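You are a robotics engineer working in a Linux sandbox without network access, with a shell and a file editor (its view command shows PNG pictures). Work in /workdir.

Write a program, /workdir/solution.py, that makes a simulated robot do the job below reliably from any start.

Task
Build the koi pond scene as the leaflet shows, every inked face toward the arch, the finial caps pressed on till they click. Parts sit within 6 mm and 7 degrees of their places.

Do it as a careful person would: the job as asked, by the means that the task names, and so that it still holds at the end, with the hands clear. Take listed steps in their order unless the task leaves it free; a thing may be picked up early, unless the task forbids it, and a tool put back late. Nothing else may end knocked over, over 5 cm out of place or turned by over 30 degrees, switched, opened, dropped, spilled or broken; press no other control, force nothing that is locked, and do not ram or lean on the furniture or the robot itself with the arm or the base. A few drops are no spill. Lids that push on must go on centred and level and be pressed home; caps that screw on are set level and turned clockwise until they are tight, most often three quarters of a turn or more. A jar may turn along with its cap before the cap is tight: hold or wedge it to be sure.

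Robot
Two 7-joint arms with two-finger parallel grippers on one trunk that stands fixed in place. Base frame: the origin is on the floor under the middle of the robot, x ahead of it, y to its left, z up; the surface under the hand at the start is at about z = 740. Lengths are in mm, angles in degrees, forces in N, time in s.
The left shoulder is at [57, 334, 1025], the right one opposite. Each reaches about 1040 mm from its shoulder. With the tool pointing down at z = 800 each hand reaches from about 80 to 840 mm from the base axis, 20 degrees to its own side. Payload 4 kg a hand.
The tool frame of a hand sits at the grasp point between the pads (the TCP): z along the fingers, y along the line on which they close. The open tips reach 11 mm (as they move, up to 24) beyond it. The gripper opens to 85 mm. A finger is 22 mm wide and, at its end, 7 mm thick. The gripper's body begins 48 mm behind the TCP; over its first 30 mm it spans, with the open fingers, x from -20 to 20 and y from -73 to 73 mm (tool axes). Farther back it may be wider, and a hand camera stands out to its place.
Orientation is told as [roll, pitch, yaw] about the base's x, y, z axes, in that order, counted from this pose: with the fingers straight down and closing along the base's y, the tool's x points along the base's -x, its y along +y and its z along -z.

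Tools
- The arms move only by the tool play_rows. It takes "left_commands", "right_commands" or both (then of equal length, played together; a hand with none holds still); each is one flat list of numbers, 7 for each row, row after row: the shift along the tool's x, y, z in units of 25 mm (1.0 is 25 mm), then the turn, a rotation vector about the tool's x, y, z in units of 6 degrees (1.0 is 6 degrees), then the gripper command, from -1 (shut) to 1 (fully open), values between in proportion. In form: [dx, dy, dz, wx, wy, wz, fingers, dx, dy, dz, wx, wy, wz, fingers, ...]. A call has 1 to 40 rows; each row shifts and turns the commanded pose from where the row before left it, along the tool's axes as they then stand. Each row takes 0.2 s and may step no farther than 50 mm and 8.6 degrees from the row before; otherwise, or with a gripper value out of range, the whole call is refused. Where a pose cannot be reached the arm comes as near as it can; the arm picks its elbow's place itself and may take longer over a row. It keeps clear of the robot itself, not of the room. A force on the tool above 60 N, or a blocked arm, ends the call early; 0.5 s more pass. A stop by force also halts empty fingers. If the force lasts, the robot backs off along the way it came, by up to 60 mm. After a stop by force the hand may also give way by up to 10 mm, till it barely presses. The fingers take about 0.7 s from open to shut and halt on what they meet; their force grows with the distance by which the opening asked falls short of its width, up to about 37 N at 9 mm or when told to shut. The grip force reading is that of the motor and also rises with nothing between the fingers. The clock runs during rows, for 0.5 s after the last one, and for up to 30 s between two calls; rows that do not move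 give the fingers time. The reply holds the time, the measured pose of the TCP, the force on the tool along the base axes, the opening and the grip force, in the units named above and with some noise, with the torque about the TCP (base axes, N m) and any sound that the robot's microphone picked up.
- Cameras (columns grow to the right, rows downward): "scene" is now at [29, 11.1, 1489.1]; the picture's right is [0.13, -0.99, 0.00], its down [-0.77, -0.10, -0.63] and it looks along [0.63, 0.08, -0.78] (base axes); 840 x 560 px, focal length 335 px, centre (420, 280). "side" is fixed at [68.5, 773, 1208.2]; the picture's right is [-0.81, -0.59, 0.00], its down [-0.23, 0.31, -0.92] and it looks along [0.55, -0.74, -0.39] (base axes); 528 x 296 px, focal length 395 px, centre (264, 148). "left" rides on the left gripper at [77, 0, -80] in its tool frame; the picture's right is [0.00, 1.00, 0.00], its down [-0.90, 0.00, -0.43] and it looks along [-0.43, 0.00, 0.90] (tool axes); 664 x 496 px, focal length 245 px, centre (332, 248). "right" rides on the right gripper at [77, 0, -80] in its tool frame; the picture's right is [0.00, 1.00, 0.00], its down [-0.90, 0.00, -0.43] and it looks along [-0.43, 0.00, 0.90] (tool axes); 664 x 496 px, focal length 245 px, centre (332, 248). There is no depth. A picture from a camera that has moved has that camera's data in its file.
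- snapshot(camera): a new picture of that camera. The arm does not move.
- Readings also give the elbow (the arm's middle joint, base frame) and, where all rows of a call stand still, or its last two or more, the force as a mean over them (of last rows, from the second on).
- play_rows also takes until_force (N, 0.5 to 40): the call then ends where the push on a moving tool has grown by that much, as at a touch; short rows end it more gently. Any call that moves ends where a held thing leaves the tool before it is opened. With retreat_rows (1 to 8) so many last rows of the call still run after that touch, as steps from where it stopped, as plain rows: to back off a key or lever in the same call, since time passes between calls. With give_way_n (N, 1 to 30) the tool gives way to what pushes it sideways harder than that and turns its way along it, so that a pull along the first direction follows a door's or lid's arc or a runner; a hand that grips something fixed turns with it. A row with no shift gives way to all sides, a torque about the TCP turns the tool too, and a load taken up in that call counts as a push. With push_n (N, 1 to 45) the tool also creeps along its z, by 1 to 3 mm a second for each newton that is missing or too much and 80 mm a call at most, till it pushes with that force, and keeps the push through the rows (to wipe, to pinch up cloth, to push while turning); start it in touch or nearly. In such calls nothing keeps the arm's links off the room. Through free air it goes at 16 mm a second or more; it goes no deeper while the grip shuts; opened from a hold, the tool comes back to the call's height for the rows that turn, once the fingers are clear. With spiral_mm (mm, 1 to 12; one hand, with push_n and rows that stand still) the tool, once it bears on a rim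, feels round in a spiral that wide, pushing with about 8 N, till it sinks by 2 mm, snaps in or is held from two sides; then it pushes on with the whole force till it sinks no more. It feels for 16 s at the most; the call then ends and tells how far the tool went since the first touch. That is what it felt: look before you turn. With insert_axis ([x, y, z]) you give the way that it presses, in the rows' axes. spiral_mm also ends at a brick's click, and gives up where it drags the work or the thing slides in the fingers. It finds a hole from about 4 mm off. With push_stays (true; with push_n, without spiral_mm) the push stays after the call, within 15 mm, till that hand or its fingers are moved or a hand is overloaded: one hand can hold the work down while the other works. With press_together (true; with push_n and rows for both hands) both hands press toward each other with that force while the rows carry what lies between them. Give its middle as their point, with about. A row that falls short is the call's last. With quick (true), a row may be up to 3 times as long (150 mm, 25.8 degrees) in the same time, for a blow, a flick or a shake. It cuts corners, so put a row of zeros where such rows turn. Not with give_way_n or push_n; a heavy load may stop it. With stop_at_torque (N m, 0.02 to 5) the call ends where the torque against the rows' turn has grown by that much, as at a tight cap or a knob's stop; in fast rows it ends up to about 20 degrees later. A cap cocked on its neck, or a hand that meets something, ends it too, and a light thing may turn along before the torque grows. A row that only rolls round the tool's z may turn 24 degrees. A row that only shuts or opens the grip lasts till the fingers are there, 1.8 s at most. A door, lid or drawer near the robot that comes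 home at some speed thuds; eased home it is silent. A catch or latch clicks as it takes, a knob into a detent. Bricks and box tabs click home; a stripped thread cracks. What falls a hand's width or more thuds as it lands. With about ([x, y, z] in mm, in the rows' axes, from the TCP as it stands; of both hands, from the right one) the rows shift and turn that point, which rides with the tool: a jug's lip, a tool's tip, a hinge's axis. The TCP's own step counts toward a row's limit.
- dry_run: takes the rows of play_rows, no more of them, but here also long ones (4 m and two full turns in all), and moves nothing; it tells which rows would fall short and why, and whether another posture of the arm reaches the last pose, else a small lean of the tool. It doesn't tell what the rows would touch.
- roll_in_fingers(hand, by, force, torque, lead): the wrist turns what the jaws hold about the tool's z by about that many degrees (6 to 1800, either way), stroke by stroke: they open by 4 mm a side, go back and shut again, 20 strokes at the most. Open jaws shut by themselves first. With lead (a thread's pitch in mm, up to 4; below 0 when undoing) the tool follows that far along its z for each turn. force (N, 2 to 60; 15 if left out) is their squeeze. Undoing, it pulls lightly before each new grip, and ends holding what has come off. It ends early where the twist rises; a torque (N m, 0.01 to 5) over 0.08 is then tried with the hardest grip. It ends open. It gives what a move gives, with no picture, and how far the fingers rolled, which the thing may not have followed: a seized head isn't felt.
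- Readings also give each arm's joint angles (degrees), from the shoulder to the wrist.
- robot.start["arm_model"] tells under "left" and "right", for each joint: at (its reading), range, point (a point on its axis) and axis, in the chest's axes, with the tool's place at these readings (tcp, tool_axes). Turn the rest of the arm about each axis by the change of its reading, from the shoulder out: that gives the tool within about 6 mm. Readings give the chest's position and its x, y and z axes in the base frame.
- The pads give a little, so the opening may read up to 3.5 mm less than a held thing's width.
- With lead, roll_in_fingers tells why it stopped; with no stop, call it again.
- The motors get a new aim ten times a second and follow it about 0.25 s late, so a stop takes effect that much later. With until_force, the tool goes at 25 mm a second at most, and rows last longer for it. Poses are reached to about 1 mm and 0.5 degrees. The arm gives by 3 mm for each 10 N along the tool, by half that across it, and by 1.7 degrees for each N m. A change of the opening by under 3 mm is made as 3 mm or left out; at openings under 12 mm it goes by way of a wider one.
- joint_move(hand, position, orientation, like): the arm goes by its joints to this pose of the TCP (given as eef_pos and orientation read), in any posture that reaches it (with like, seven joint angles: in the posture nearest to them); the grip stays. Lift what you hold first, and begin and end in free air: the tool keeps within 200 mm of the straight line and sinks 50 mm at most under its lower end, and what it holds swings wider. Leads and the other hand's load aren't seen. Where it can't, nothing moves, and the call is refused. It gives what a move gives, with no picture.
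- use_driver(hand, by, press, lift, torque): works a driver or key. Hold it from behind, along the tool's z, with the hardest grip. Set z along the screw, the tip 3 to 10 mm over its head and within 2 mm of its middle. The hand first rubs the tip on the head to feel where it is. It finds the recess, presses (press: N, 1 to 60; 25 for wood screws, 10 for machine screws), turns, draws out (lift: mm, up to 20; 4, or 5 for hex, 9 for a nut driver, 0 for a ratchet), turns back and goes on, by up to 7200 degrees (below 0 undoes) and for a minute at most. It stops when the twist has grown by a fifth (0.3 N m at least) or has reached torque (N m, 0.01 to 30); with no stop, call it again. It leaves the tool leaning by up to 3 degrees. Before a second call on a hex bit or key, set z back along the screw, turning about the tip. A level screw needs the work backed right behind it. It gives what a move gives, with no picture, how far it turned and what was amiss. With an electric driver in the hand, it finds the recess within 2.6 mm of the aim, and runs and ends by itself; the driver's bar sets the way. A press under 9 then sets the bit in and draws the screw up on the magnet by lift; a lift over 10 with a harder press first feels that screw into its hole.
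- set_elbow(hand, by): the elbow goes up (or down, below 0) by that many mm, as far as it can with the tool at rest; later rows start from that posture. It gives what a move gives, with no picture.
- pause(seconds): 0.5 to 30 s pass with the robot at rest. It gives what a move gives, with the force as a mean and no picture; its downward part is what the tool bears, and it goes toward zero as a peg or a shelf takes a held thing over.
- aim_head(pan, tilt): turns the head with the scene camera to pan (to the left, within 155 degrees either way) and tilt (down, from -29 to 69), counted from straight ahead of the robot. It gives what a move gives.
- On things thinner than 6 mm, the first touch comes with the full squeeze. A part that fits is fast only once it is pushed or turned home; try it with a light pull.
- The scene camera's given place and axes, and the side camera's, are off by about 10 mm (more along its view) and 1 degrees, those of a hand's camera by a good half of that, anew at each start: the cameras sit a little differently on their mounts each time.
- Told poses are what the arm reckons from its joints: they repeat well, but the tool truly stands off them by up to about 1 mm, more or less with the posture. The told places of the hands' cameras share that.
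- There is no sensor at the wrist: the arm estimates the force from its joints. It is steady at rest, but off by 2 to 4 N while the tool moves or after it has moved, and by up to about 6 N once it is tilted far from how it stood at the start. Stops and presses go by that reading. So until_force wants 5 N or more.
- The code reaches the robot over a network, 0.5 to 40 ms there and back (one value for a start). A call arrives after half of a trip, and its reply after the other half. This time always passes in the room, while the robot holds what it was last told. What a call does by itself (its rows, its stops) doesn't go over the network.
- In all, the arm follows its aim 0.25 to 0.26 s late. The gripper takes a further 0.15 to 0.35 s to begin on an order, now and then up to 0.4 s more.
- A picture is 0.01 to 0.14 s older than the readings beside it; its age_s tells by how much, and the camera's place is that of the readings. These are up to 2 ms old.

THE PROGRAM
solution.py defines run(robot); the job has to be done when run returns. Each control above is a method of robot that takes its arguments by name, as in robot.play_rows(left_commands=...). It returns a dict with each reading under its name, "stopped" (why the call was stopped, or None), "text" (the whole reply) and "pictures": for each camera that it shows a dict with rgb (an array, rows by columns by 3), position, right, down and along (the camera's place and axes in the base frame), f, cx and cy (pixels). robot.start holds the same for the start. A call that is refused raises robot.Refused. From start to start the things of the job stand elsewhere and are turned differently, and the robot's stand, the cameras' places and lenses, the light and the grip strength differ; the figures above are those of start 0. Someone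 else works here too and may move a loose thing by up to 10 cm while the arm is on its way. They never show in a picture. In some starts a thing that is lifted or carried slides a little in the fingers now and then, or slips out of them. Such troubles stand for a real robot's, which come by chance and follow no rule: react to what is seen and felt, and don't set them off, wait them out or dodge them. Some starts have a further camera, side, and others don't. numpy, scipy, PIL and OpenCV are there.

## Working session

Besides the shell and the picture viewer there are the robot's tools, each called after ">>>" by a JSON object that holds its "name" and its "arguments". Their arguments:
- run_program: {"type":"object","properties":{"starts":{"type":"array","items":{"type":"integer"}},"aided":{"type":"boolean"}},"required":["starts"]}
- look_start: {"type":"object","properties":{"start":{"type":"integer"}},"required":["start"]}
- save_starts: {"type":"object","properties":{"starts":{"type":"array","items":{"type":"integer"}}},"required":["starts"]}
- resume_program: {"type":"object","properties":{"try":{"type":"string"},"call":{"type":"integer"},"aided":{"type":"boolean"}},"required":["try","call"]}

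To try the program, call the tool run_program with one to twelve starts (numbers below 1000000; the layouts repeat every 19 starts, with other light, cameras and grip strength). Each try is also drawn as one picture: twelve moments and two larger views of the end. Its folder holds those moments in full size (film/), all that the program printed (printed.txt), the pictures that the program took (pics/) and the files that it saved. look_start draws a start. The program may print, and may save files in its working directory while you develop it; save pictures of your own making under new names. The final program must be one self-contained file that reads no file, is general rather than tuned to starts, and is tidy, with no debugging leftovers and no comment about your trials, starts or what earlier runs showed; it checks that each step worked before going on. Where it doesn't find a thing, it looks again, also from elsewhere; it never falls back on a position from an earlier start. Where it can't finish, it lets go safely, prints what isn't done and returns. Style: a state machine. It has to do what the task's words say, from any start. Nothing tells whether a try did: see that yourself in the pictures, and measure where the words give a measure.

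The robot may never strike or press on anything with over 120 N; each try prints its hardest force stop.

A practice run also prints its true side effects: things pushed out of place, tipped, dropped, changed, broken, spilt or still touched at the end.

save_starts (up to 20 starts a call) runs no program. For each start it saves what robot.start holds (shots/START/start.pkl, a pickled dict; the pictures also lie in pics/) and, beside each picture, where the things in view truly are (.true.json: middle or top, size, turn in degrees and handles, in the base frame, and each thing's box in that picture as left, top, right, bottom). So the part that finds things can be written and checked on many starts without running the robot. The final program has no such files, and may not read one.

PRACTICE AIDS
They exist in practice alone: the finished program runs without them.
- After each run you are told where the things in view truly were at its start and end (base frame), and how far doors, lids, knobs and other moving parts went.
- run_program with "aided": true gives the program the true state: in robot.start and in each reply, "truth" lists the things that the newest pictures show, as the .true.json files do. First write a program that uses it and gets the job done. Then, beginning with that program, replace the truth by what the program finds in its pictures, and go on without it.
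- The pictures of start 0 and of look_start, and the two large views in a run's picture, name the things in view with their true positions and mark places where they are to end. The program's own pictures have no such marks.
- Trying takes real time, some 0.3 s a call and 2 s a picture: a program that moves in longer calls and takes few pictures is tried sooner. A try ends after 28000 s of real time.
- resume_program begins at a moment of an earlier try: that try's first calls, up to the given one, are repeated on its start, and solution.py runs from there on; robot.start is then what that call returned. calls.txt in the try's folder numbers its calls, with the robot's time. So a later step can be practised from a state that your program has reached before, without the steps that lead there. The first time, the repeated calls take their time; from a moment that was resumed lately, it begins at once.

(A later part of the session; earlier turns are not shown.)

View /workdir/tmp/m0.png

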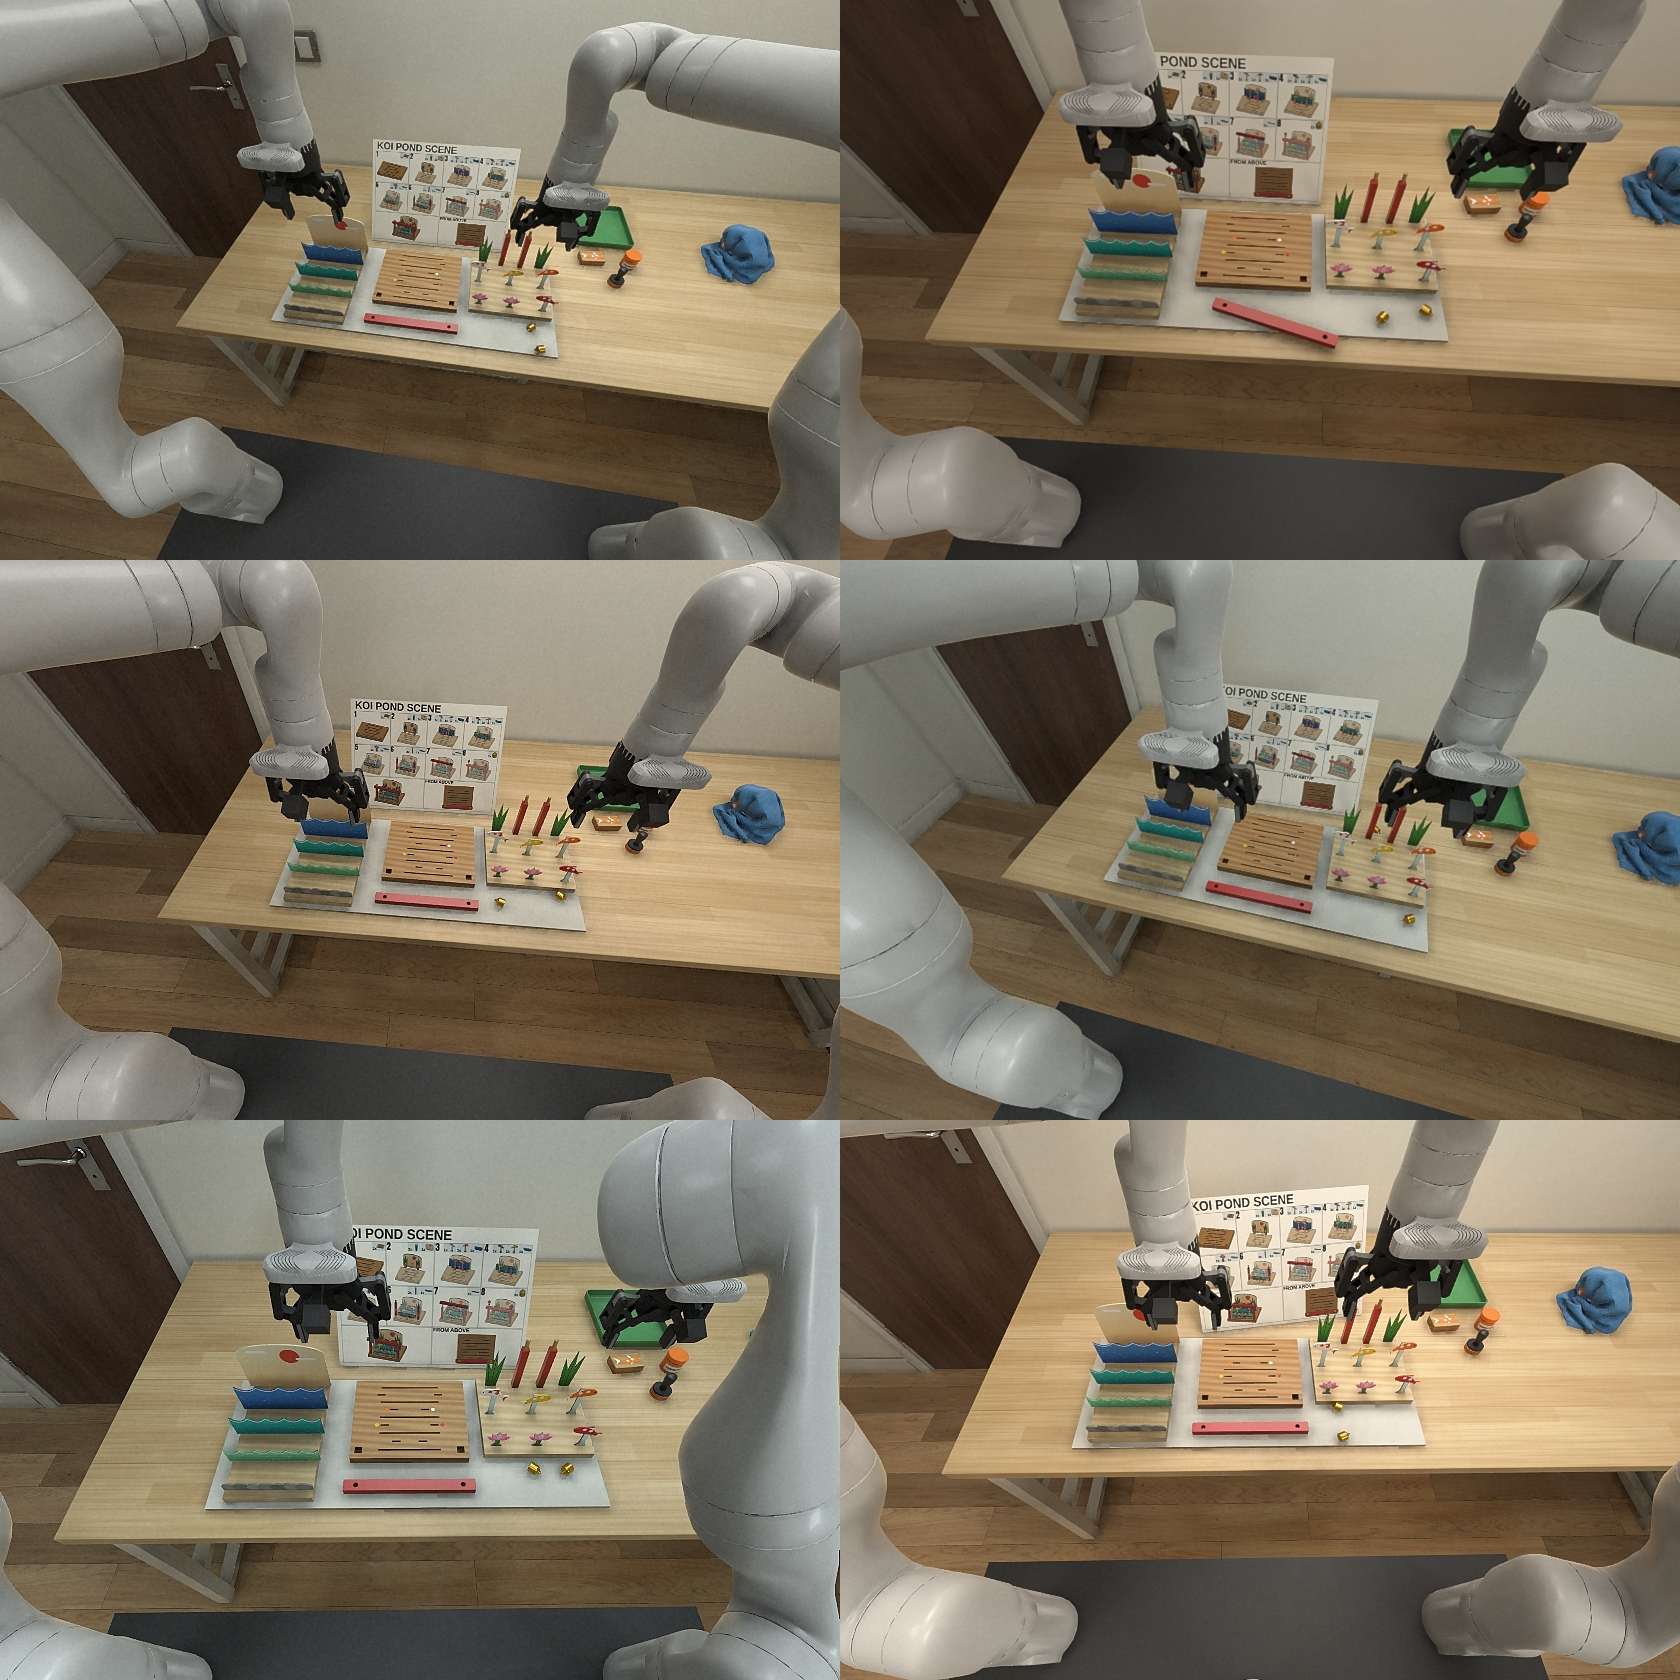

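View /workdir/tmp/m6.png

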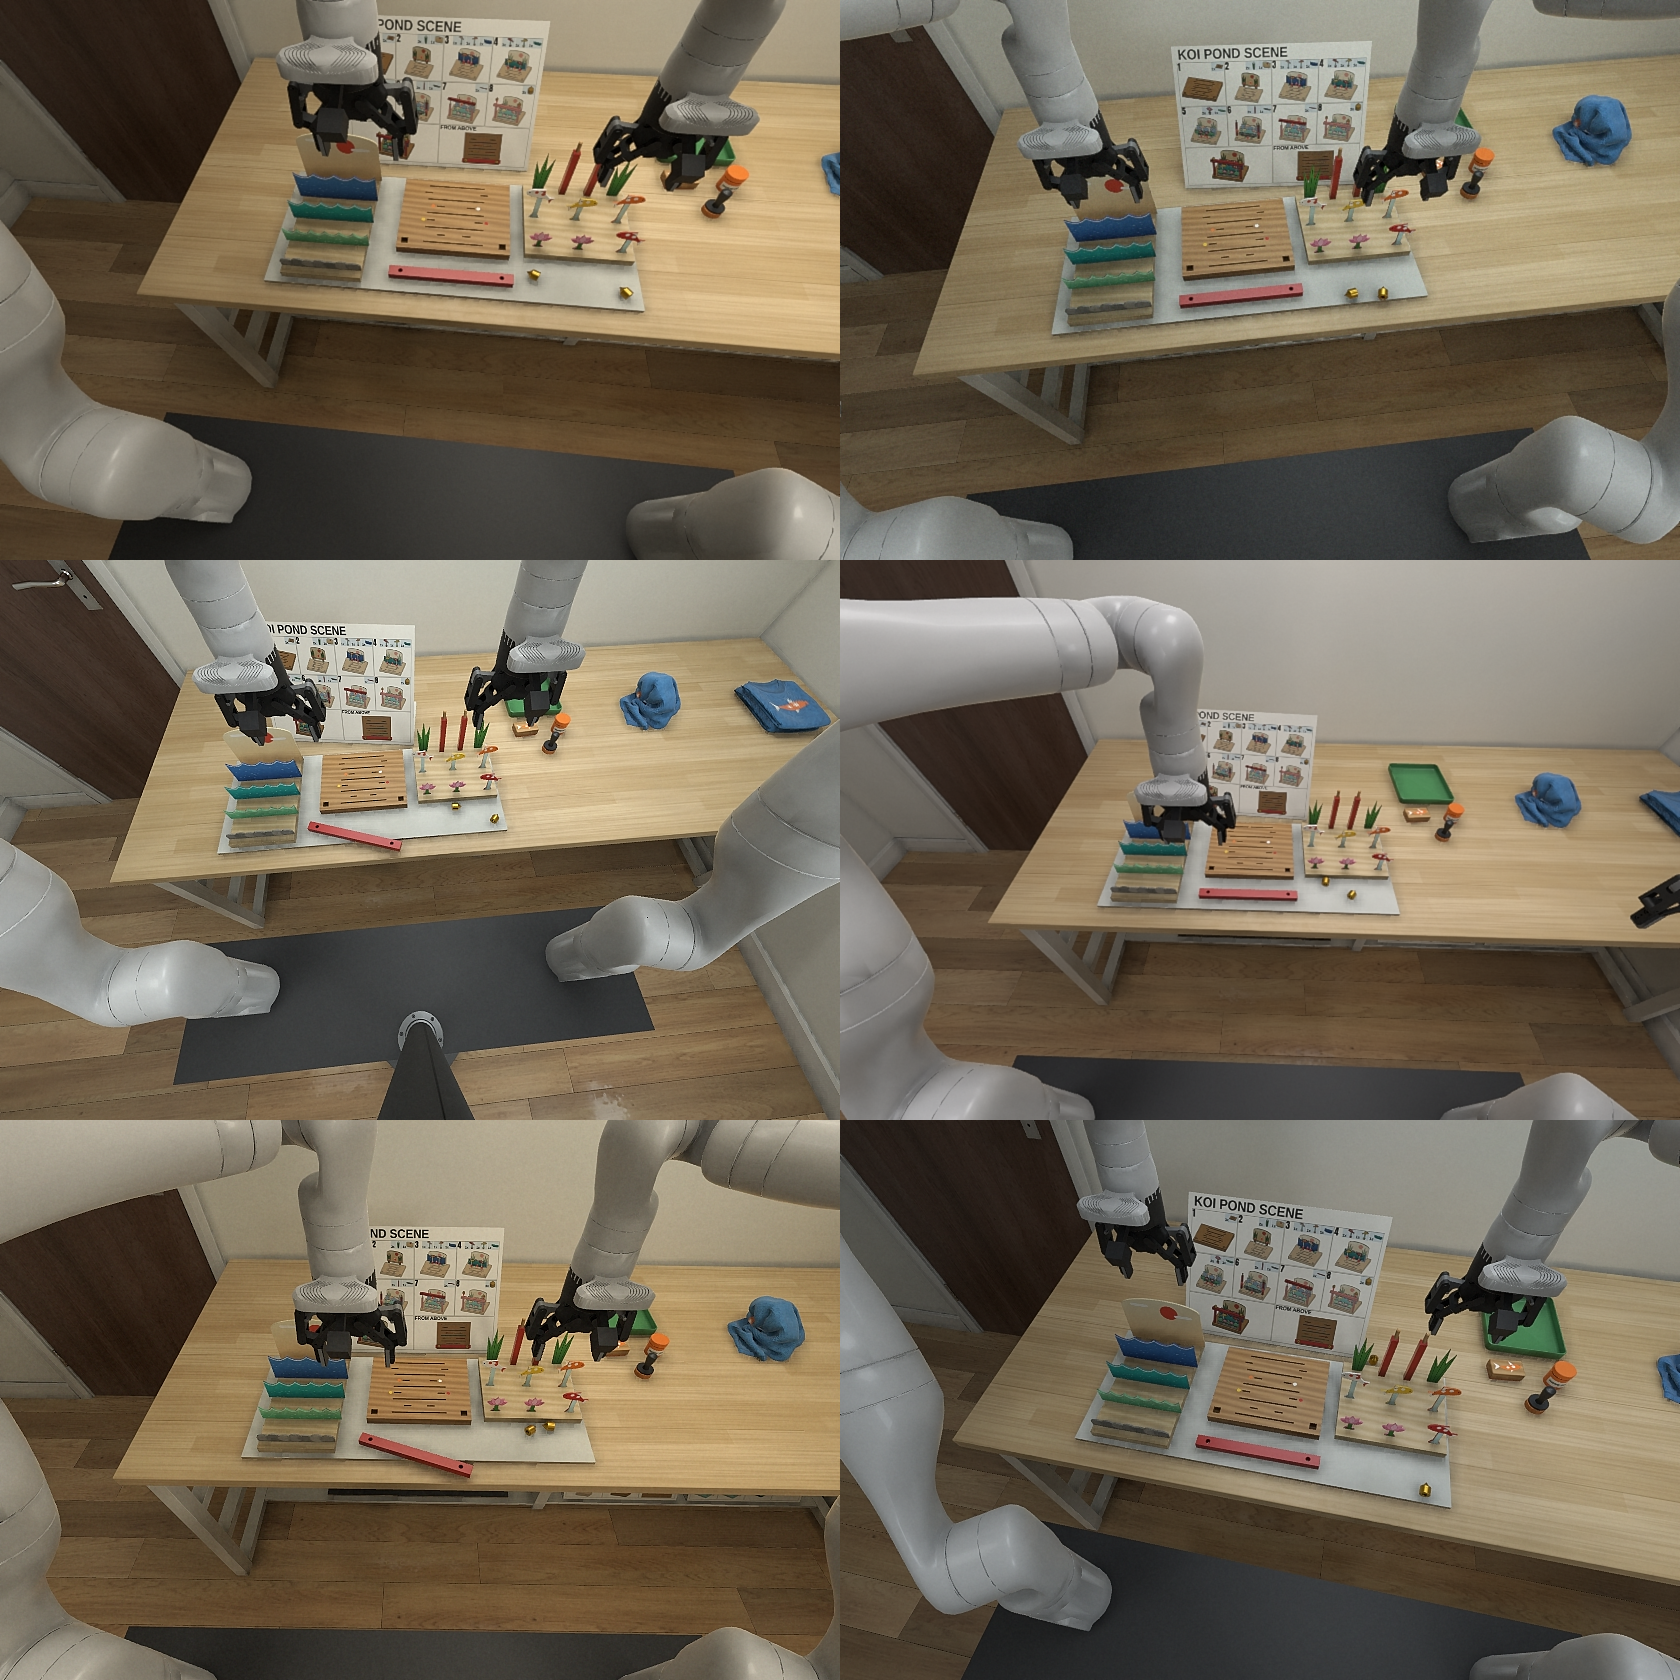

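View /workdir/tmp/m12.png

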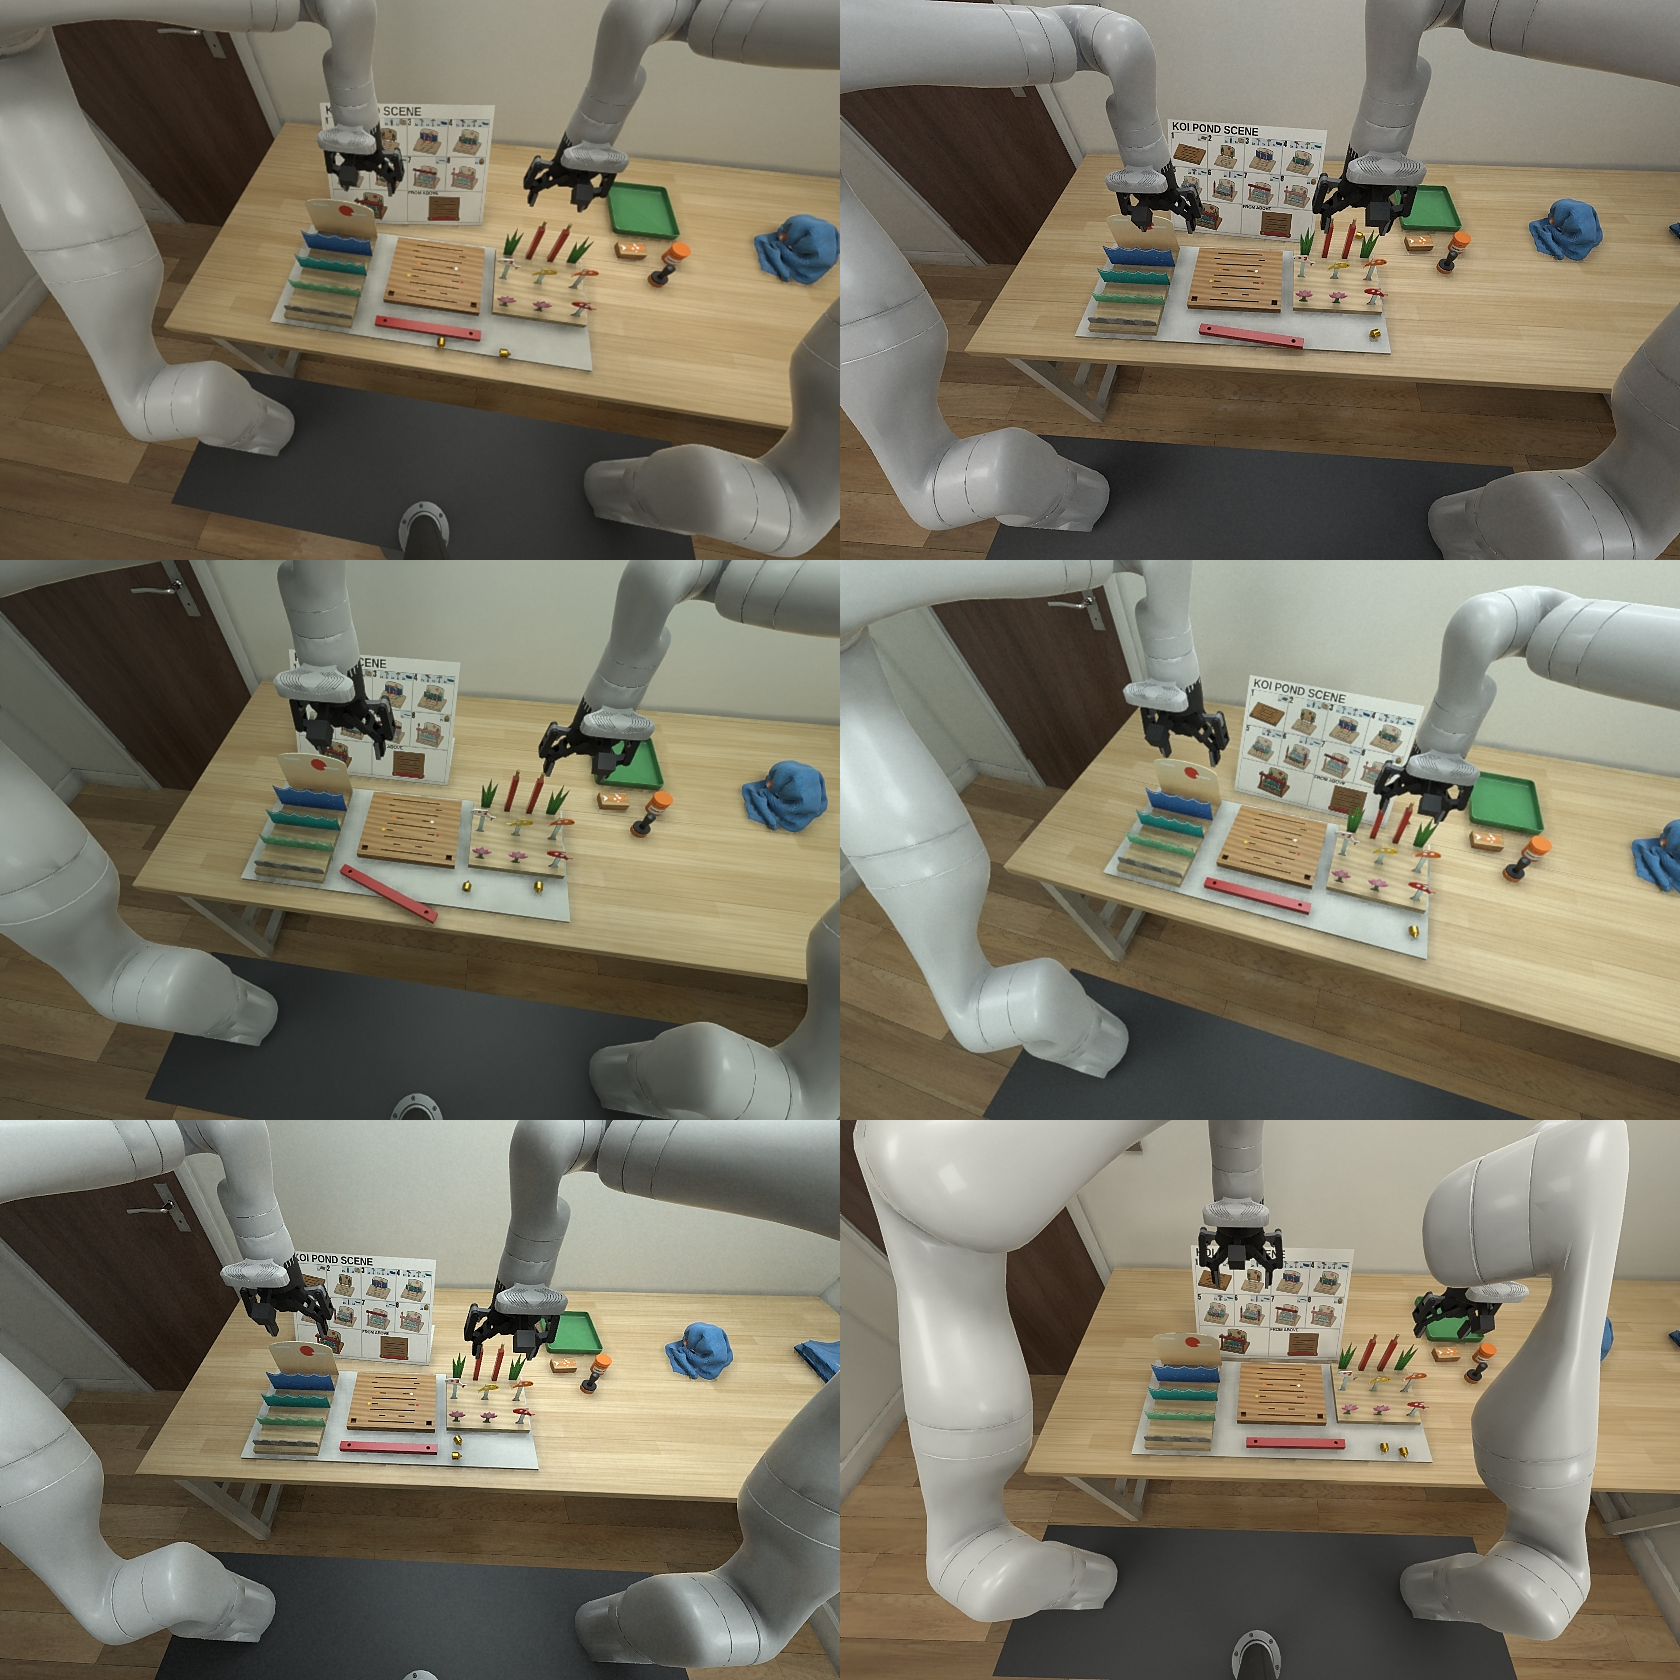

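```bash
cd /workdir; python3 -c "
import pickle,json,numpy as np
for s in range(19):
    T={}
    for c in ['scene','left','right','side']:
        t=json.load(open(f'shots/{s}/pics/000_{c}.true.json'))
        for th in t['things']: T[(th['name'],tuple(th['centre']))]=th
    sky=[th for th in T.values() if th['name']=='sky panel'][0]
    o=np.array(sky['centre'])-[700,355,822]
    print(s,o,len(T),[(th['name'],(np.array(th['centre'])-o).tolist(),th['yaw'],th['tilt']) for th in T.values() if th['name'] not in ('sky panel','wave panel','pebble panel','reed cutout','koi cutout','lily cutout','arch post') or th['yaw']!=-90], sorted((np.array(th['centre'])-o)[:2].tolist() for th in T.values() if 'koi' in th['name']))
"
```

```text
0 [0. 0. 0.] 16 [('arch beam', [468.0, 100.0, 757.0], -90.0, 0)] [[550.0, -235.0], [625.0, -235.0], [625.0, -150.0], [625.0, -65.0]]
1 [-50. -50.   0.] 16 [('arch beam', [445.0, 55.0, 757.0], 74.0, 0)] [[550.0, -235.0], [625.0, -235.0], [625.0, -149.0], [625.0, -65.0]]
2 [   0. -100.    0.] 16 [('arch beam', [468.0, 100.0, 757.0], -90.0, 0)] [[550.0, -235.0], [625.0, -235.0], [625.0, -149.0], [625.0, -65.0]]
3 [ 0. 50.  0.] 16 [('arch beam', [468.0, 100.0, 757.0], -90.0, 0)] [[550.0, -235.0], [625.0, -235.0], [625.0, -149.0], [625.0, -65.0]]
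4 [-100. -100.    0.] 16 [('arch beam', [468.0, 100.0, 757.0], -90.0, 0)] [[550.0, -235.0], [625.0, -235.0], [625.0, -150.0], [625.0, -65.0]]
5 [ -50. -100.    0.] 16 [('arch beam', [468.0, 100.0, 757.0], -90.0, 0)] [[550.0, -235.0], [625.0, -235.0], [625.0, -149.0], [625.0, -65.0]]
6 [   0. -100.    0.] 16 [('arch beam', [468.0, 100.0, 757.0], -90.0, 0)] [[550.0, -235.0], [625.0, -235.0], [625.0, -149.0], [625.0, -65.0]]
7 [   0. -100.    0.] 16 [('arch beam', [468.0, 100.0, 757.0], -90.0, 0)] [[550.0, -235.0], [625.0, -235.0], [625.0, -149.0], [625.0, -65.0]]
8 [-50.   0.   0.] 16 [('arch beam', [443.0, 126.0, 757.0], 71.0, 0)] [[550.0, -235.0], [625.0, -235.0], [625.0, -150.0], [625.0, -65.0]]
9 [ 50. -50.   0.] 16 [('arch beam', [468.0, 100.0, 757.0], -90.0, 0)] [[550.0, -235.0], [625.0, -235.0], [625.0, -149.0], [625.0, -65.0]]
10 [  50. -100.    0.] 16 [('arch beam', [437.0, 108.0, 757.0], -109.0, 0)] [[550.0, -235.0], [625.0, -235.0], [625.0, -149.0], [625.0, -65.0]]
11 [-100.    0.    0.] 16 [('arch beam', [468.0, 100.0, 757.0], -90.0, 0)] [[550.0, -235.0], [625.0, -235.0], [625.0, -150.0], [625.0, -65.0]]
12 [-150.  -50.    0.] 16 [('arch beam', [468.0, 100.0, 757.0], -90.0, 0)] [[550.0, -235.0], [625.0, -235.0], [625.0, -150.0], [625.0, -65.0]]
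13 [-50.   0.   0.] 16 [('arch beam', [450.0, 52.0, 757.0], 84.0, 0)] [[550.0, -235.0], [625.0, -235.0], [625.0, -150.0], [625.0, -65.0]]
14 [-100.    0.    0.] 16 [('arch beam', [438.0, 126.0, 757.0], 69.0, 0)] [[550.0, -235.0], [625.0, -235.0], [625.0, -150.0], [625.0, -65.0]]
15 [-50.  50.   0.] 16 [('arch beam', [468.0, 100.0, 757.0], -90.0, 0)] [[550.0, -235.0], [625.0, -235.0], [625.0, -150.0], [625.0, -65.0]]
16 [-50.   0.   0.] 16 [('arch beam', [468.0, 100.0, 757.0], -90.0, 0)] [[550.0, -235.0], [625.0, -235.0], [625.0, -149.0], [625.0, -65.0]]
17 [-100. -150.    0.] 16 [('arch beam', [466.0, 66.0, 757.0], 91.0, 0)] [[550.0, -235.0], [625.0, -235.0], [625.0, -150.0], [625.0, -65.0]]
18 [ 0. 50.  0.] 16 [('arch beam', [468.0, 100.0, 757.0], -90.0, 0)] [[550.0, -235.0], [625.0, -235.0], [625.0, -150.0], [625.0, -65.0]]
```

```bash
mkdir -p /workdir/dev && cd /workdir && cat > dev/lib0.py <<'EOF'
import numpy as np, pickle, time
from scipy.spatial.transform import Rotation as Rot
R0 = np.diag([-1.0, 1.0, -1.0])
def ori(r, p, y):
    return Rot.from_euler('xyz', [r, p, y], degrees=True).as_matrix() @ R0
def rpy(R):
    return Rot.from_matrix(R @ R0).as_euler('xyz', degrees=True)
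class Bot:
    def __init__(s, robot):
        s.r = robot; s.last = robot.start; s.n = 0
        s.g = {h: robot.start[h+'_opening']/42.5-1 for h in ('left','right')}
        s.g = {h: float(np.clip(v,-1,1)) for h,v in s.g.items()}
    def pose(s, h):
        return np.array(s.last[h+'_eef_pos'], float), ori(*s.last[h+'_orientation'])
    def rows(s, p, R, p1, R1, g, step=40, turn=8):
        rv = Rot.from_matrix(R.T @ R1).as_rotvec(degrees=True)
        n = int(max(1, np.ceil(np.linalg.norm(p1-p)/step), np.ceil(np.linalg.norm(rv)/turn)))
        out = []
        for i in range(n):
            Ri = R @ Rot.from_rotvec(rv*i/n, degrees=True).as_matrix()
            out.append(list(Ri.T @ (p1-p)/n/25) + list(rv/n/6) + [g])
        return out
    def play(s, h, rows, **kw):
        for i in range(0, len(rows), 40):
            t=time.time()
            s.last = s.r.play_rows(**{h+'_commands': [float(v) for r in rows[i:i+40] for v in r]}, **kw)
            s.dt=time.time()-t
            if s.last['stopped']: print('STOP', s.last['stopped']); break
        return s.last
    def move(s, h, p1, R1=None, step=40, turn=8, grip=None, still=0, **kw):
        p, R = s.pose(h)
        if R1 is None: R1 = R
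        if grip is not None: s.g[h] = grip/42.5-1
        rows = s.rows(p, R, np.array(p1, float), R1, s.g[h], step, turn) + [[0]*6+[s.g[h]]]*still
        s.play(h, rows, **kw)
        s.show(h, 'move %s'%np.round(p1,1))
        return s.last
    def grip(s, h, w, n=2):
        s.g[h] = w/42.5-1
        s.play(h, [[0]*6+[s.g[h]]]*n); s.show(h,'grip %s'%w)
    def show(s, h, tag=''):
        L = s.last
        print(tag, h, 't', L['time_s'], L[h+'_eef_pos'], L[h+'_orientation'], 'F', L[h+'_wrist_force'], 'T', L[h+'_ft_torque'], 'op', L[h+'_opening'], L[h+'_grasp_force'], L[h+'_joint angles'], list(L.get('pictures',{})), 'dt %.1f'%getattr(s,'dt',0))
    def snap(s, cam, name):
        r = s.r.snapshot(camera=cam)
        pickle.dump(r, open(name+'.pkl','wb'))
        return r
EOF
cat > dev/e1.py <<'EOF'
def run(robot):
    b = Bot(robot)
    r = b.move('right', [450,-300,1050], ori(0,0,0))
    print(r['text']); print(r.keys())
    b.move('left', [620,100,1050], ori(0,-40,0))
    b.snap('left','leaf0')
    b.move('left', [720,170,960], ori(0,-45,0))
    b.snap('left','leaf1')
    b.move('left', [720,30,960], ori(0,-45,0))
    b.snap('left','leaf2')
    b.move('left', [720,30,880], ori(0,-45,0))
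    b.snap('left','leaf3')
    b.move('left', [720,170,880], ori(0,-45,0))
    b.snap('left','leaf4')
    b.move('left', [660,100,880], ori(0,10,0))
    b.snap('left','base0')
    b.move('left', [660,100,830], ori(0,0,0))
    r=b.snap('left','base1')
    print(r['text'], r.keys())
    b.move('left', [450,350,1050], ori(0,0,0))
    b.move('right', [470,-200,830], ori(0,0,0))
    b.snap('right','cap0')
    b.snap('scene','sc0')
    b.snap('side','side0')
EOF
cat dev/lib0.py dev/e1.py > solution.py
```

```text
(no output)
```

>>> {"name": "run_program", "arguments": {"starts": [0], "aided": true}}

```text
start 0: the program ran to its end; ended at 18 s after 20 calls; force stops 0; side effects: none; picture: runs/002_start0/film.png
truly, at the start (base frame, mm): sky panel middle [700.0, 355.0, 822.0], turned -90.0 degrees; reed cutout middle [700.0, -75.0, 813.0], turned -90.0 degrees; reed cutout middle [700.0, -235.0, 813.0], turned -90.0 degrees; wave panel middle [640.0, 355.0, 794.0], turned -90.0 degrees; koi cutout middle [625.0, -235.0, 801.0], turned -90.0 degrees; koi cutout middle [625.0, -65.0, 801.0], turned -90.0 degrees; wave panel middle [580.0, 355.0, 786.0], turned -90.0 degrees; koi cutout middle [625.0, -150.0, 792.0], turned -90.0 degrees; koi cutout middle [550.0, -235.0, 792.0], turned -90.0 degrees; wave panel middle [520.0, 355.0, 778.0], turned -90.0 degrees; lily cutout middle [550.0, -70.0, 782.0], turned -90.0 degrees; lily cutout middle [550.0, -150.0, 782.0], turned -90.0 degrees; pebble panel middle [460.0, 355.0, 771.0], turned -90.0 degrees; arch post middle [700.0, -128.0, 829.0], turned -90.0 degrees; arch post middle [700.0, -182.0, 829.0], turned -90.0 degrees; arch beam middle [468.0, 100.0, 757.0], turned -90.0 degrees
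truly, at the end (base frame, mm): sky panel middle [700.0, 355.0, 822.0], turned -90.0 degrees; reed cutout middle [700.0, -75.0, 813.0], turned -90.0 degrees; reed cutout middle [700.0, -235.0, 813.0], turned -90.0 degrees; wave panel middle [640.0, 355.0, 794.0], turned -90.0 degrees; koi cutout middle [625.0, -235.0, 801.0], turned -90.0 degrees; koi cutout middle [625.0, -65.0, 801.0], turned -90.0 degrees; wave panel middle [580.0, 355.0, 786.0], turned -90.0 degrees; koi cutout middle [625.0, -150.0, 792.0], turned -90.0 degrees; koi cutout middle [550.0, -235.0, 792.0], turned -90.0 degrees; wave panel middle [520.0, 355.0, 778.0], turned -90.0 degrees; lily cutout middle [550.0, -70.0, 782.0], turned -90.0 degrees; lily cutout middle [550.0, -150.0, 782.0], turned -90.0 degrees; pebble panel middle [460.0, 355.0, 771.0], turned -90.0 degrees; arch post middle [700.0, -128.0, 829.0], turned -90.0 degrees; arch post middle [700.0, -182.0, 829.0], turned -90.0 degrees; arch beam middle [468.0, 100.0, 757.0], turned -90.0 degrees
, 0.03, -0.23]
right_opening: 85.1
right_grasp_force: 0.0
right_joint angles: [-32.4, 17.5, -48.8, 91.4, 13.3, 77.0, 162.0]
right_elbow: [159.1, -401.1, 1428.0]
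right joints allow a turn about the tool's z of: [350.0, -60.0]
chest position: [-0.1, 0.1, 1024.8]
chest axes: [[1.0, 0.0, 0.0], [0.0, 1.0, 0.0], [0.0, 0.0, 1.0]]
head pan, tilt: [7.5, 50.9]
dict_keys(['stopped', 'text', 'time_s', 'left_eef_pos', 'left_orientation', 'left_wrist_force', 'left_ft_torque', 'left_opening', 'left_grasp_force', 'left_joint angles', 'left_elbow', 'right_eef_pos', 'right_orientation', 'right_wrist_force', 'right_ft_torque', 'right_opening', 'right_grasp_force', 'right_joint angles', 'right_elbow', "right joints allow a turn about the tool's z of", 'chest position', 'chest axes', 'head pan, tilt', 'truth', 'pictures'])
move [ 620  100 1050] left t 3.1 [620.3, 99.4, 1049.4] [-0.1, -39.7, 0.0] F [-1.1, 0.0, 0.2] T [-0.1, 0.23, 0.23] op 85.1 0.0 [1.4, 26.7, -45.5, 93.8, 61.6, 48.9, 105.8] [] dt 1.5
move [720 170 960] left t 4.5 [719.8, 170.1, 961.4] [0.1, -44.9, 0.0] F [-0.8, 0.1, 0.8] T [-0.15, -0.01, 0.2] op 85.1 0.1 [-1.9, 37.4, -34.2, 95.8, 84.9, 32.7, 92.3] [] dt 1.2
move [720  30 960] left t 6.5 [720.8, 31.1, 960.8] [0.0, -45.5, -0.1] F [-1.5, 1.0, 0.1] T [-0.2, -0.06, -0.02] op 85.1 0.1 [15.3, 44.4, -33.7, 82.5, 80.9, 45.1, 91.2] [] dt 1.5
move [720  30 880] left t 8.4 [720.1, 29.7, 880.1] [-0.1, -45.0, -0.1] F [-0.4, 0.0, -0.1] T [-0.14, 0.1, 0.26] op 85.1 0.0 [17.4, 50.6, -29.4, 86.2, 92.0, 41.4, 77.7] [] dt 1.6
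move [720 170 880] left t 9.8 [718.6, 168.8, 880.1] [-0.2, -45.0, 0.3] F [-0.5, -0.4, 0.3] T [-0.05, 0.15, 0.26] op 85.1 0.0 [2.6, 44.1, -27.2, 100.3, 106.1, 30.2, 69.0] [] dt 1.1
move [660 100 880] left t 12.3 [660.9, 100.5, 879.0] [0.2, 10.3, 0.2] F [-0.8, -0.4, -0.3] T [-0.07, -0.05, 0.2] op 85.1 0.1 [10.5, 70.3, -50.1, 27.1, 41.0, 100.3, 148.3] [] dt 1.8
move [660 100 830] left t 13.6 [659.8, 100.8, 830.6] [-0.1, -0.2, -0.3] F [0.1, 0.1, 0.2] T [-0.15, 0.14, 0.1] op 85.1 0.1 [3.5, 64.7, -49.2, 54.6, 44.7, 76.3, 137.3] [] dt 1.3
taken dict_keys(['stopped', 'text', 'taken', 'truth', 'pictures'])
move [ 450  350 1050] left t 16.1 [449.3, 348.7, 1050.4] [0.0, -0.1, 0.1] F [0.3, 0.7, 0.0] T [-0.02, 0.22, 0.19] op 85.1 0.2 [-50.9, 25.6, -71.0, 91.2, 24.4, 80.7, 157.6] [] dt 2.7
move [ 470 -200  830] right t 18.2 [470.7, -199.2, 830.0] [-0.1, 0.1, 0.1] F [-0.5, 0.6, 0.3] T [-0.16, -0.05, -0.02] op 85.1 0.0 [-7.2, 38.8, -37.1, 105.8, 31.6, 46.2, 133.6] [] dt 1.9
```

```bash
cd /workdir; ls -R runs | head -80; cat runs/002_start0/calls.txt; head -30 runs/002_start0/printed.txt; ls
```

```text
runs:
002_start0

runs/002_start0:
base0.pkl
base1.pkl
calls.txt
cap0.pkl
film
film.png
leaf0.pkl
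leaf1.pkl
leaf2.pkl
leaf3.pkl
leaf4.pkl
pics
printed.txt
sc0.pkl
side0.pkl
solution.py

runs/002_start0/film:
00_0s.png
01_0s.png
02_7s.png
03_7s.png
04_12s.png
05_12s.png
06_18s.png
07_18s.png
08_18s.png
09_18s.png
10_18s.png
11_18s.png

runs/002_start0/pics:
000_left.json
000_left.png
000_right.json
000_right.png
000_scene.json
000_scene.png
000_side.json
000_side.png
003_left.json
003_left.png
005_left.json
005_left.png
008_left.json
008_left.png
010_left.json
010_left.png
012_left.json
012_left.png
015_left.json
015_left.png
017_left.json
017_left.png
021_right.json
021_right.png
022_scene.json
022_scene.png
023_side.json
023_side.png
1 1.4 s play_rows
2 3.1 s play_rows
3 3.1 s snapshot
4 4.5 s play_rows
5 4.5 s snapshot
6 6.5 s play_rows
7 6.5 s snapshot
8 8.4 s play_rows
9 8.4 s snapshot
10 9.8 s play_rows
11 9.8 s snapshot
12 12.3 s play_rows
13 12.4 s snapshot
14 13.6 s play_rows
15 13.6 s snapshot
16 16.1 s play_rows
17 18.2 s play_rows
18 18.2 s snapshot
19 18.2 s snapshot
20 18.3 s snapshot
move [ 450 -300 1050] right t 1.4 [449.2, -299.6, 1050.3] [0.1, -0.2, 0.1] F [0.0, 0.9, -0.7] T [-0.38, 0.03, -0.23] op 85.1 0.0 [-32.4, 17.5, -48.8, 91.4, 13.3, 77.0, 162.0] [] dt 1.5
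time_s: 1.4
left_eef_pos: [470.8, 272.7, 1095.5]
left_orientation: [-0.2, -0.1, 0.3]
left_wrist_force: [1.1, 0.0, -0.1]
left_ft_torque: [-0.08, 0.38, 0.1]
left_opening: 85.1
left_grasp_force: 0.0
left_joint angles: [-33.4, 24.9, -64.3, 79.8, 22.1, 88.7, 150.6]
left_elbow: [198.8, 431.9, 1409.0]
right_eef_pos: [449.2, -299.6, 1050.3]
right_orientation: [0.1, -0.2, 0.1]
right_wrist_force: [0.0, 0.9, -0.7]
right_ft_torque: [-0.38, 0.03, -0.23]
right_opening: 85.1
right_grasp_force: 0.0
right_joint angles: [-32.4, 17.5, -48.8, 91.4, 13.3, 77.0, 162.0]
right_elbow: [159.1, -401.1, 1428.0]
right joints allow a turn about the tool's z of: [350.0, -60.0]
chest position: [-0.1, 0.1, 1024.8]
chest axes: [[1.0, 0.0, 0.0], [0.0, 1.0, 0.0], [0.0, 0.0, 1.0]]
head pan, tilt: [7.5, 50.9]
dict_keys(['stopped', 'text', 'time_s', 'left_eef_pos', 'left_orientation', 'left_wrist_force', 'left_ft_torque', 'left_opening', 'left_grasp_force', 'left_joint angles', 'left_elbow', 'right_eef_pos', 'right_orientation', 'right_wrist_force', 'right_ft_torque', 'right_opening', 'right_grasp_force', 'right_joint angles', 'right_elbow', "right joints allow a turn about the tool's z of", 'chest position', 'chest axes', 'head pan, tilt', 'truth', 'pictures'])
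move [ 620  100 1050] left t 3.1 [620.3, 99.4, 1049.4] [-0.1, -39.7, 0.0] F [-1.1, 0.0, 0.2] T [-0.1, 0.23, 0.23] op 85.1 0.0 [1.4, 26.7, -45.5, 93.8, 61.6, 48.9, 105.8] [] dt 1.5
move [720 170 960] left t 4.5 [719.8, 170.1, 961.4] [0.1, -44.9, 0.0] F [-0.8, 0.1, 0.8] T [-0.15, -0.01, 0.2] op 85.1 0.1 [-1.9, 37.4, -34.2, 95.8, 84.9, 32.7, 92.3] [] dt 1.2
move [720  30 960] left t 6.5 [720.8, 31.1, 960.8] [0.0, -45.5, -0.1] F [-1.5, 1.0, 0.1] T [-0.2, -0.06, -0.02] op 85.1 0.1 [15.3, 44.4, -33.7, 82.5, 80.9, 45.1, 91.2] [] dt 1.5
move [720  30 880] left t 8.4 [720.1, 29.7, 880.1] [-0.1, -45.0, -0.1] F [-0.4, 0.0, -0.1] T [-0.14, 0.1, 0.26] op 85.1 0.0 [17.4, 50.6, -29.4, 86.2, 92.0, 41.4, 77.7] [] dt 1.6
move [720 170 880] left t 9.8 [718.6, 168.8, 880.1] [-0.2, -45.0, 0.3] F [-0.5, -0.4, 0.3] T [-0.05, 0.15, 0.26] op 85.1 0.0 [2.6, 44.1, -27.2, 100.3, 106.1, 30.2, 69.0] [] dt 1.1
move [660 100 880] left t 12.3 [660.9, 100.5, 879.0] [0.2, 10.3, 0.2] F [-0.8, -0.4, -0.3] T [-0.07, -0.05, 0.2] op 85.1 0.1 [10.5, 70.3, -50.1, 27.1, 41.0, 100.3, 148.3] [] dt 1.8
move [660 100 830] left t 13.6 [659.8, 100.8, 830.6] [-0.1, -0.2, -0.3] F [0.1, 0.1, 0.2] T [-0.15, 0.14, 0.1] op 85.1 0.1 [3.5, 64.7, -49.2, 54.6, 44.7, 76.3, 137.3] [] dt 1.3
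dev
pics
runs
shots
solution.py
start0
tmp
```

View /workdir/runs/002_start0/film.png

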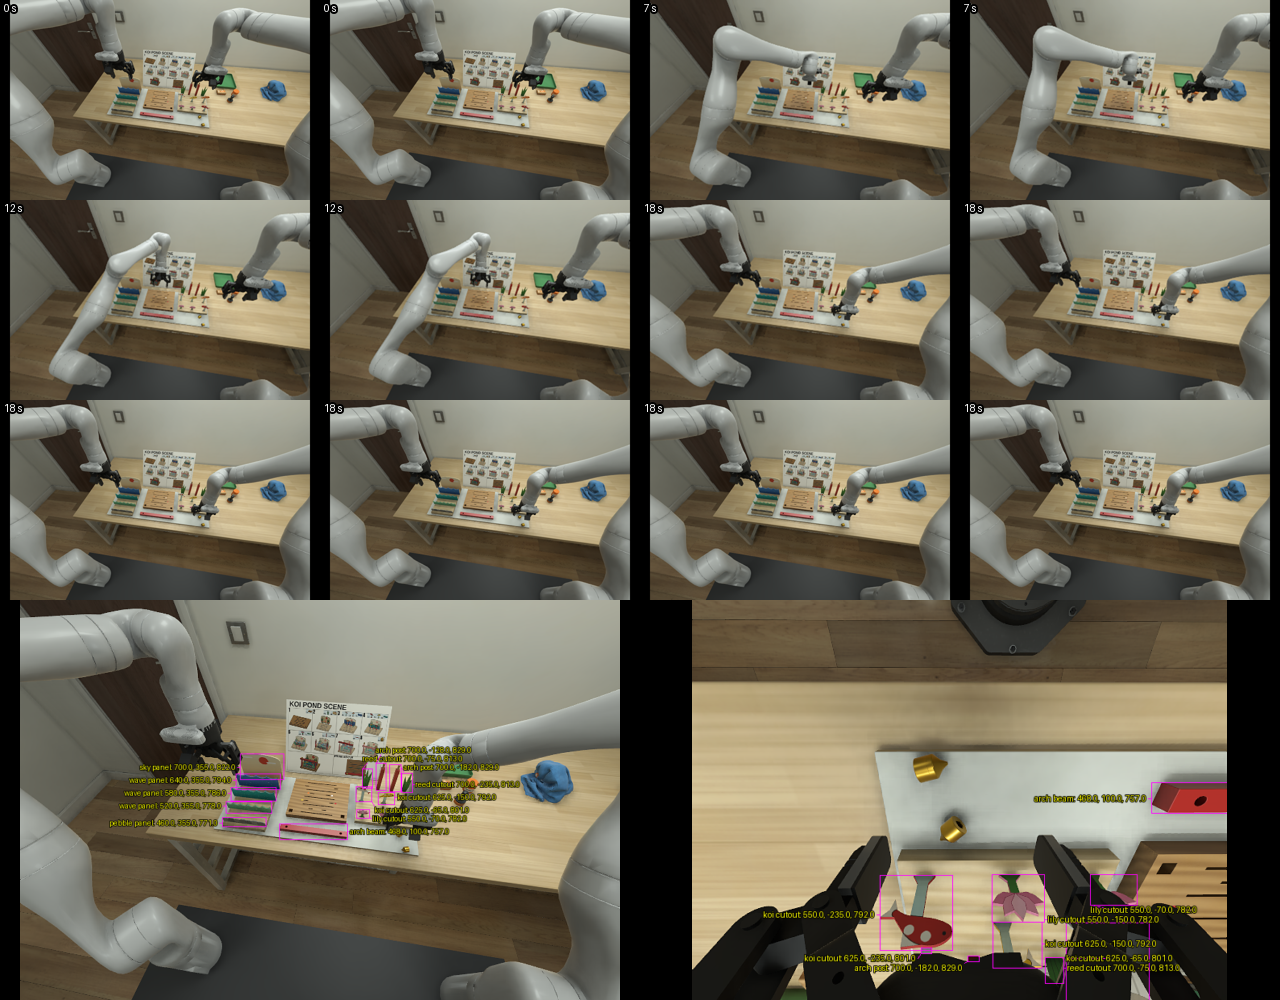

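```bash
cd /workdir; cat > dev/v.py <<'EOF'
import pickle, numpy as np, cv2, sys, json
from PIL import Image
def load(p):
    d=pickle.load(open(p,'rb')); return list(d['pictures'].values())[0]
def loadpng(p):
    d=json.load(open(p[:-4]+'.json')); d={k:(np.array(v) if isinstance(v,list) else v) for k,v in d.items()}
    d['rgb']=np.array(Image.open(p).convert('RGB')); return d
def up(im,s): return cv2.resize(im,None,fx=s,fy=s,interpolation=cv2.INTER_CUBIC)
def save(im,n): Image.fromarray(np.ascontiguousarray(im)).save('/workdir/tmp/'+n+'.png')
def grid(ims,c):
    ims=list(ims)
    h=max(i.shape[0] for i in ims); w=max(i.shape[1] for i in ims)
    ims=[np.pad(i,((0,h-i.shape[0]),(0,w-i.shape[1]),(0,0))) for i in ims]
    while len(ims)%c: ims.append(np.zeros_like(ims[0]))
    return np.vstack([np.hstack(ims[i:i+c]) for i in range(0,len(ims),c)])
EOF
python3 -c "
import sys; sys.path.insert(0,'dev')
from v import *
save(grid([up(load(f'runs/002_start0/leaf{i}.pkl')['rgb'][::-1,::-1],1.5) for i in (1,2,4,3)],2),'a')
save(grid([up(load(f'runs/002_start0/{i}.pkl')['rgb'][::-1,::-1],1.5) for i in ('base0','base1','cap0','leaf0')],2),'b')
"
```

```text
(no output)
```

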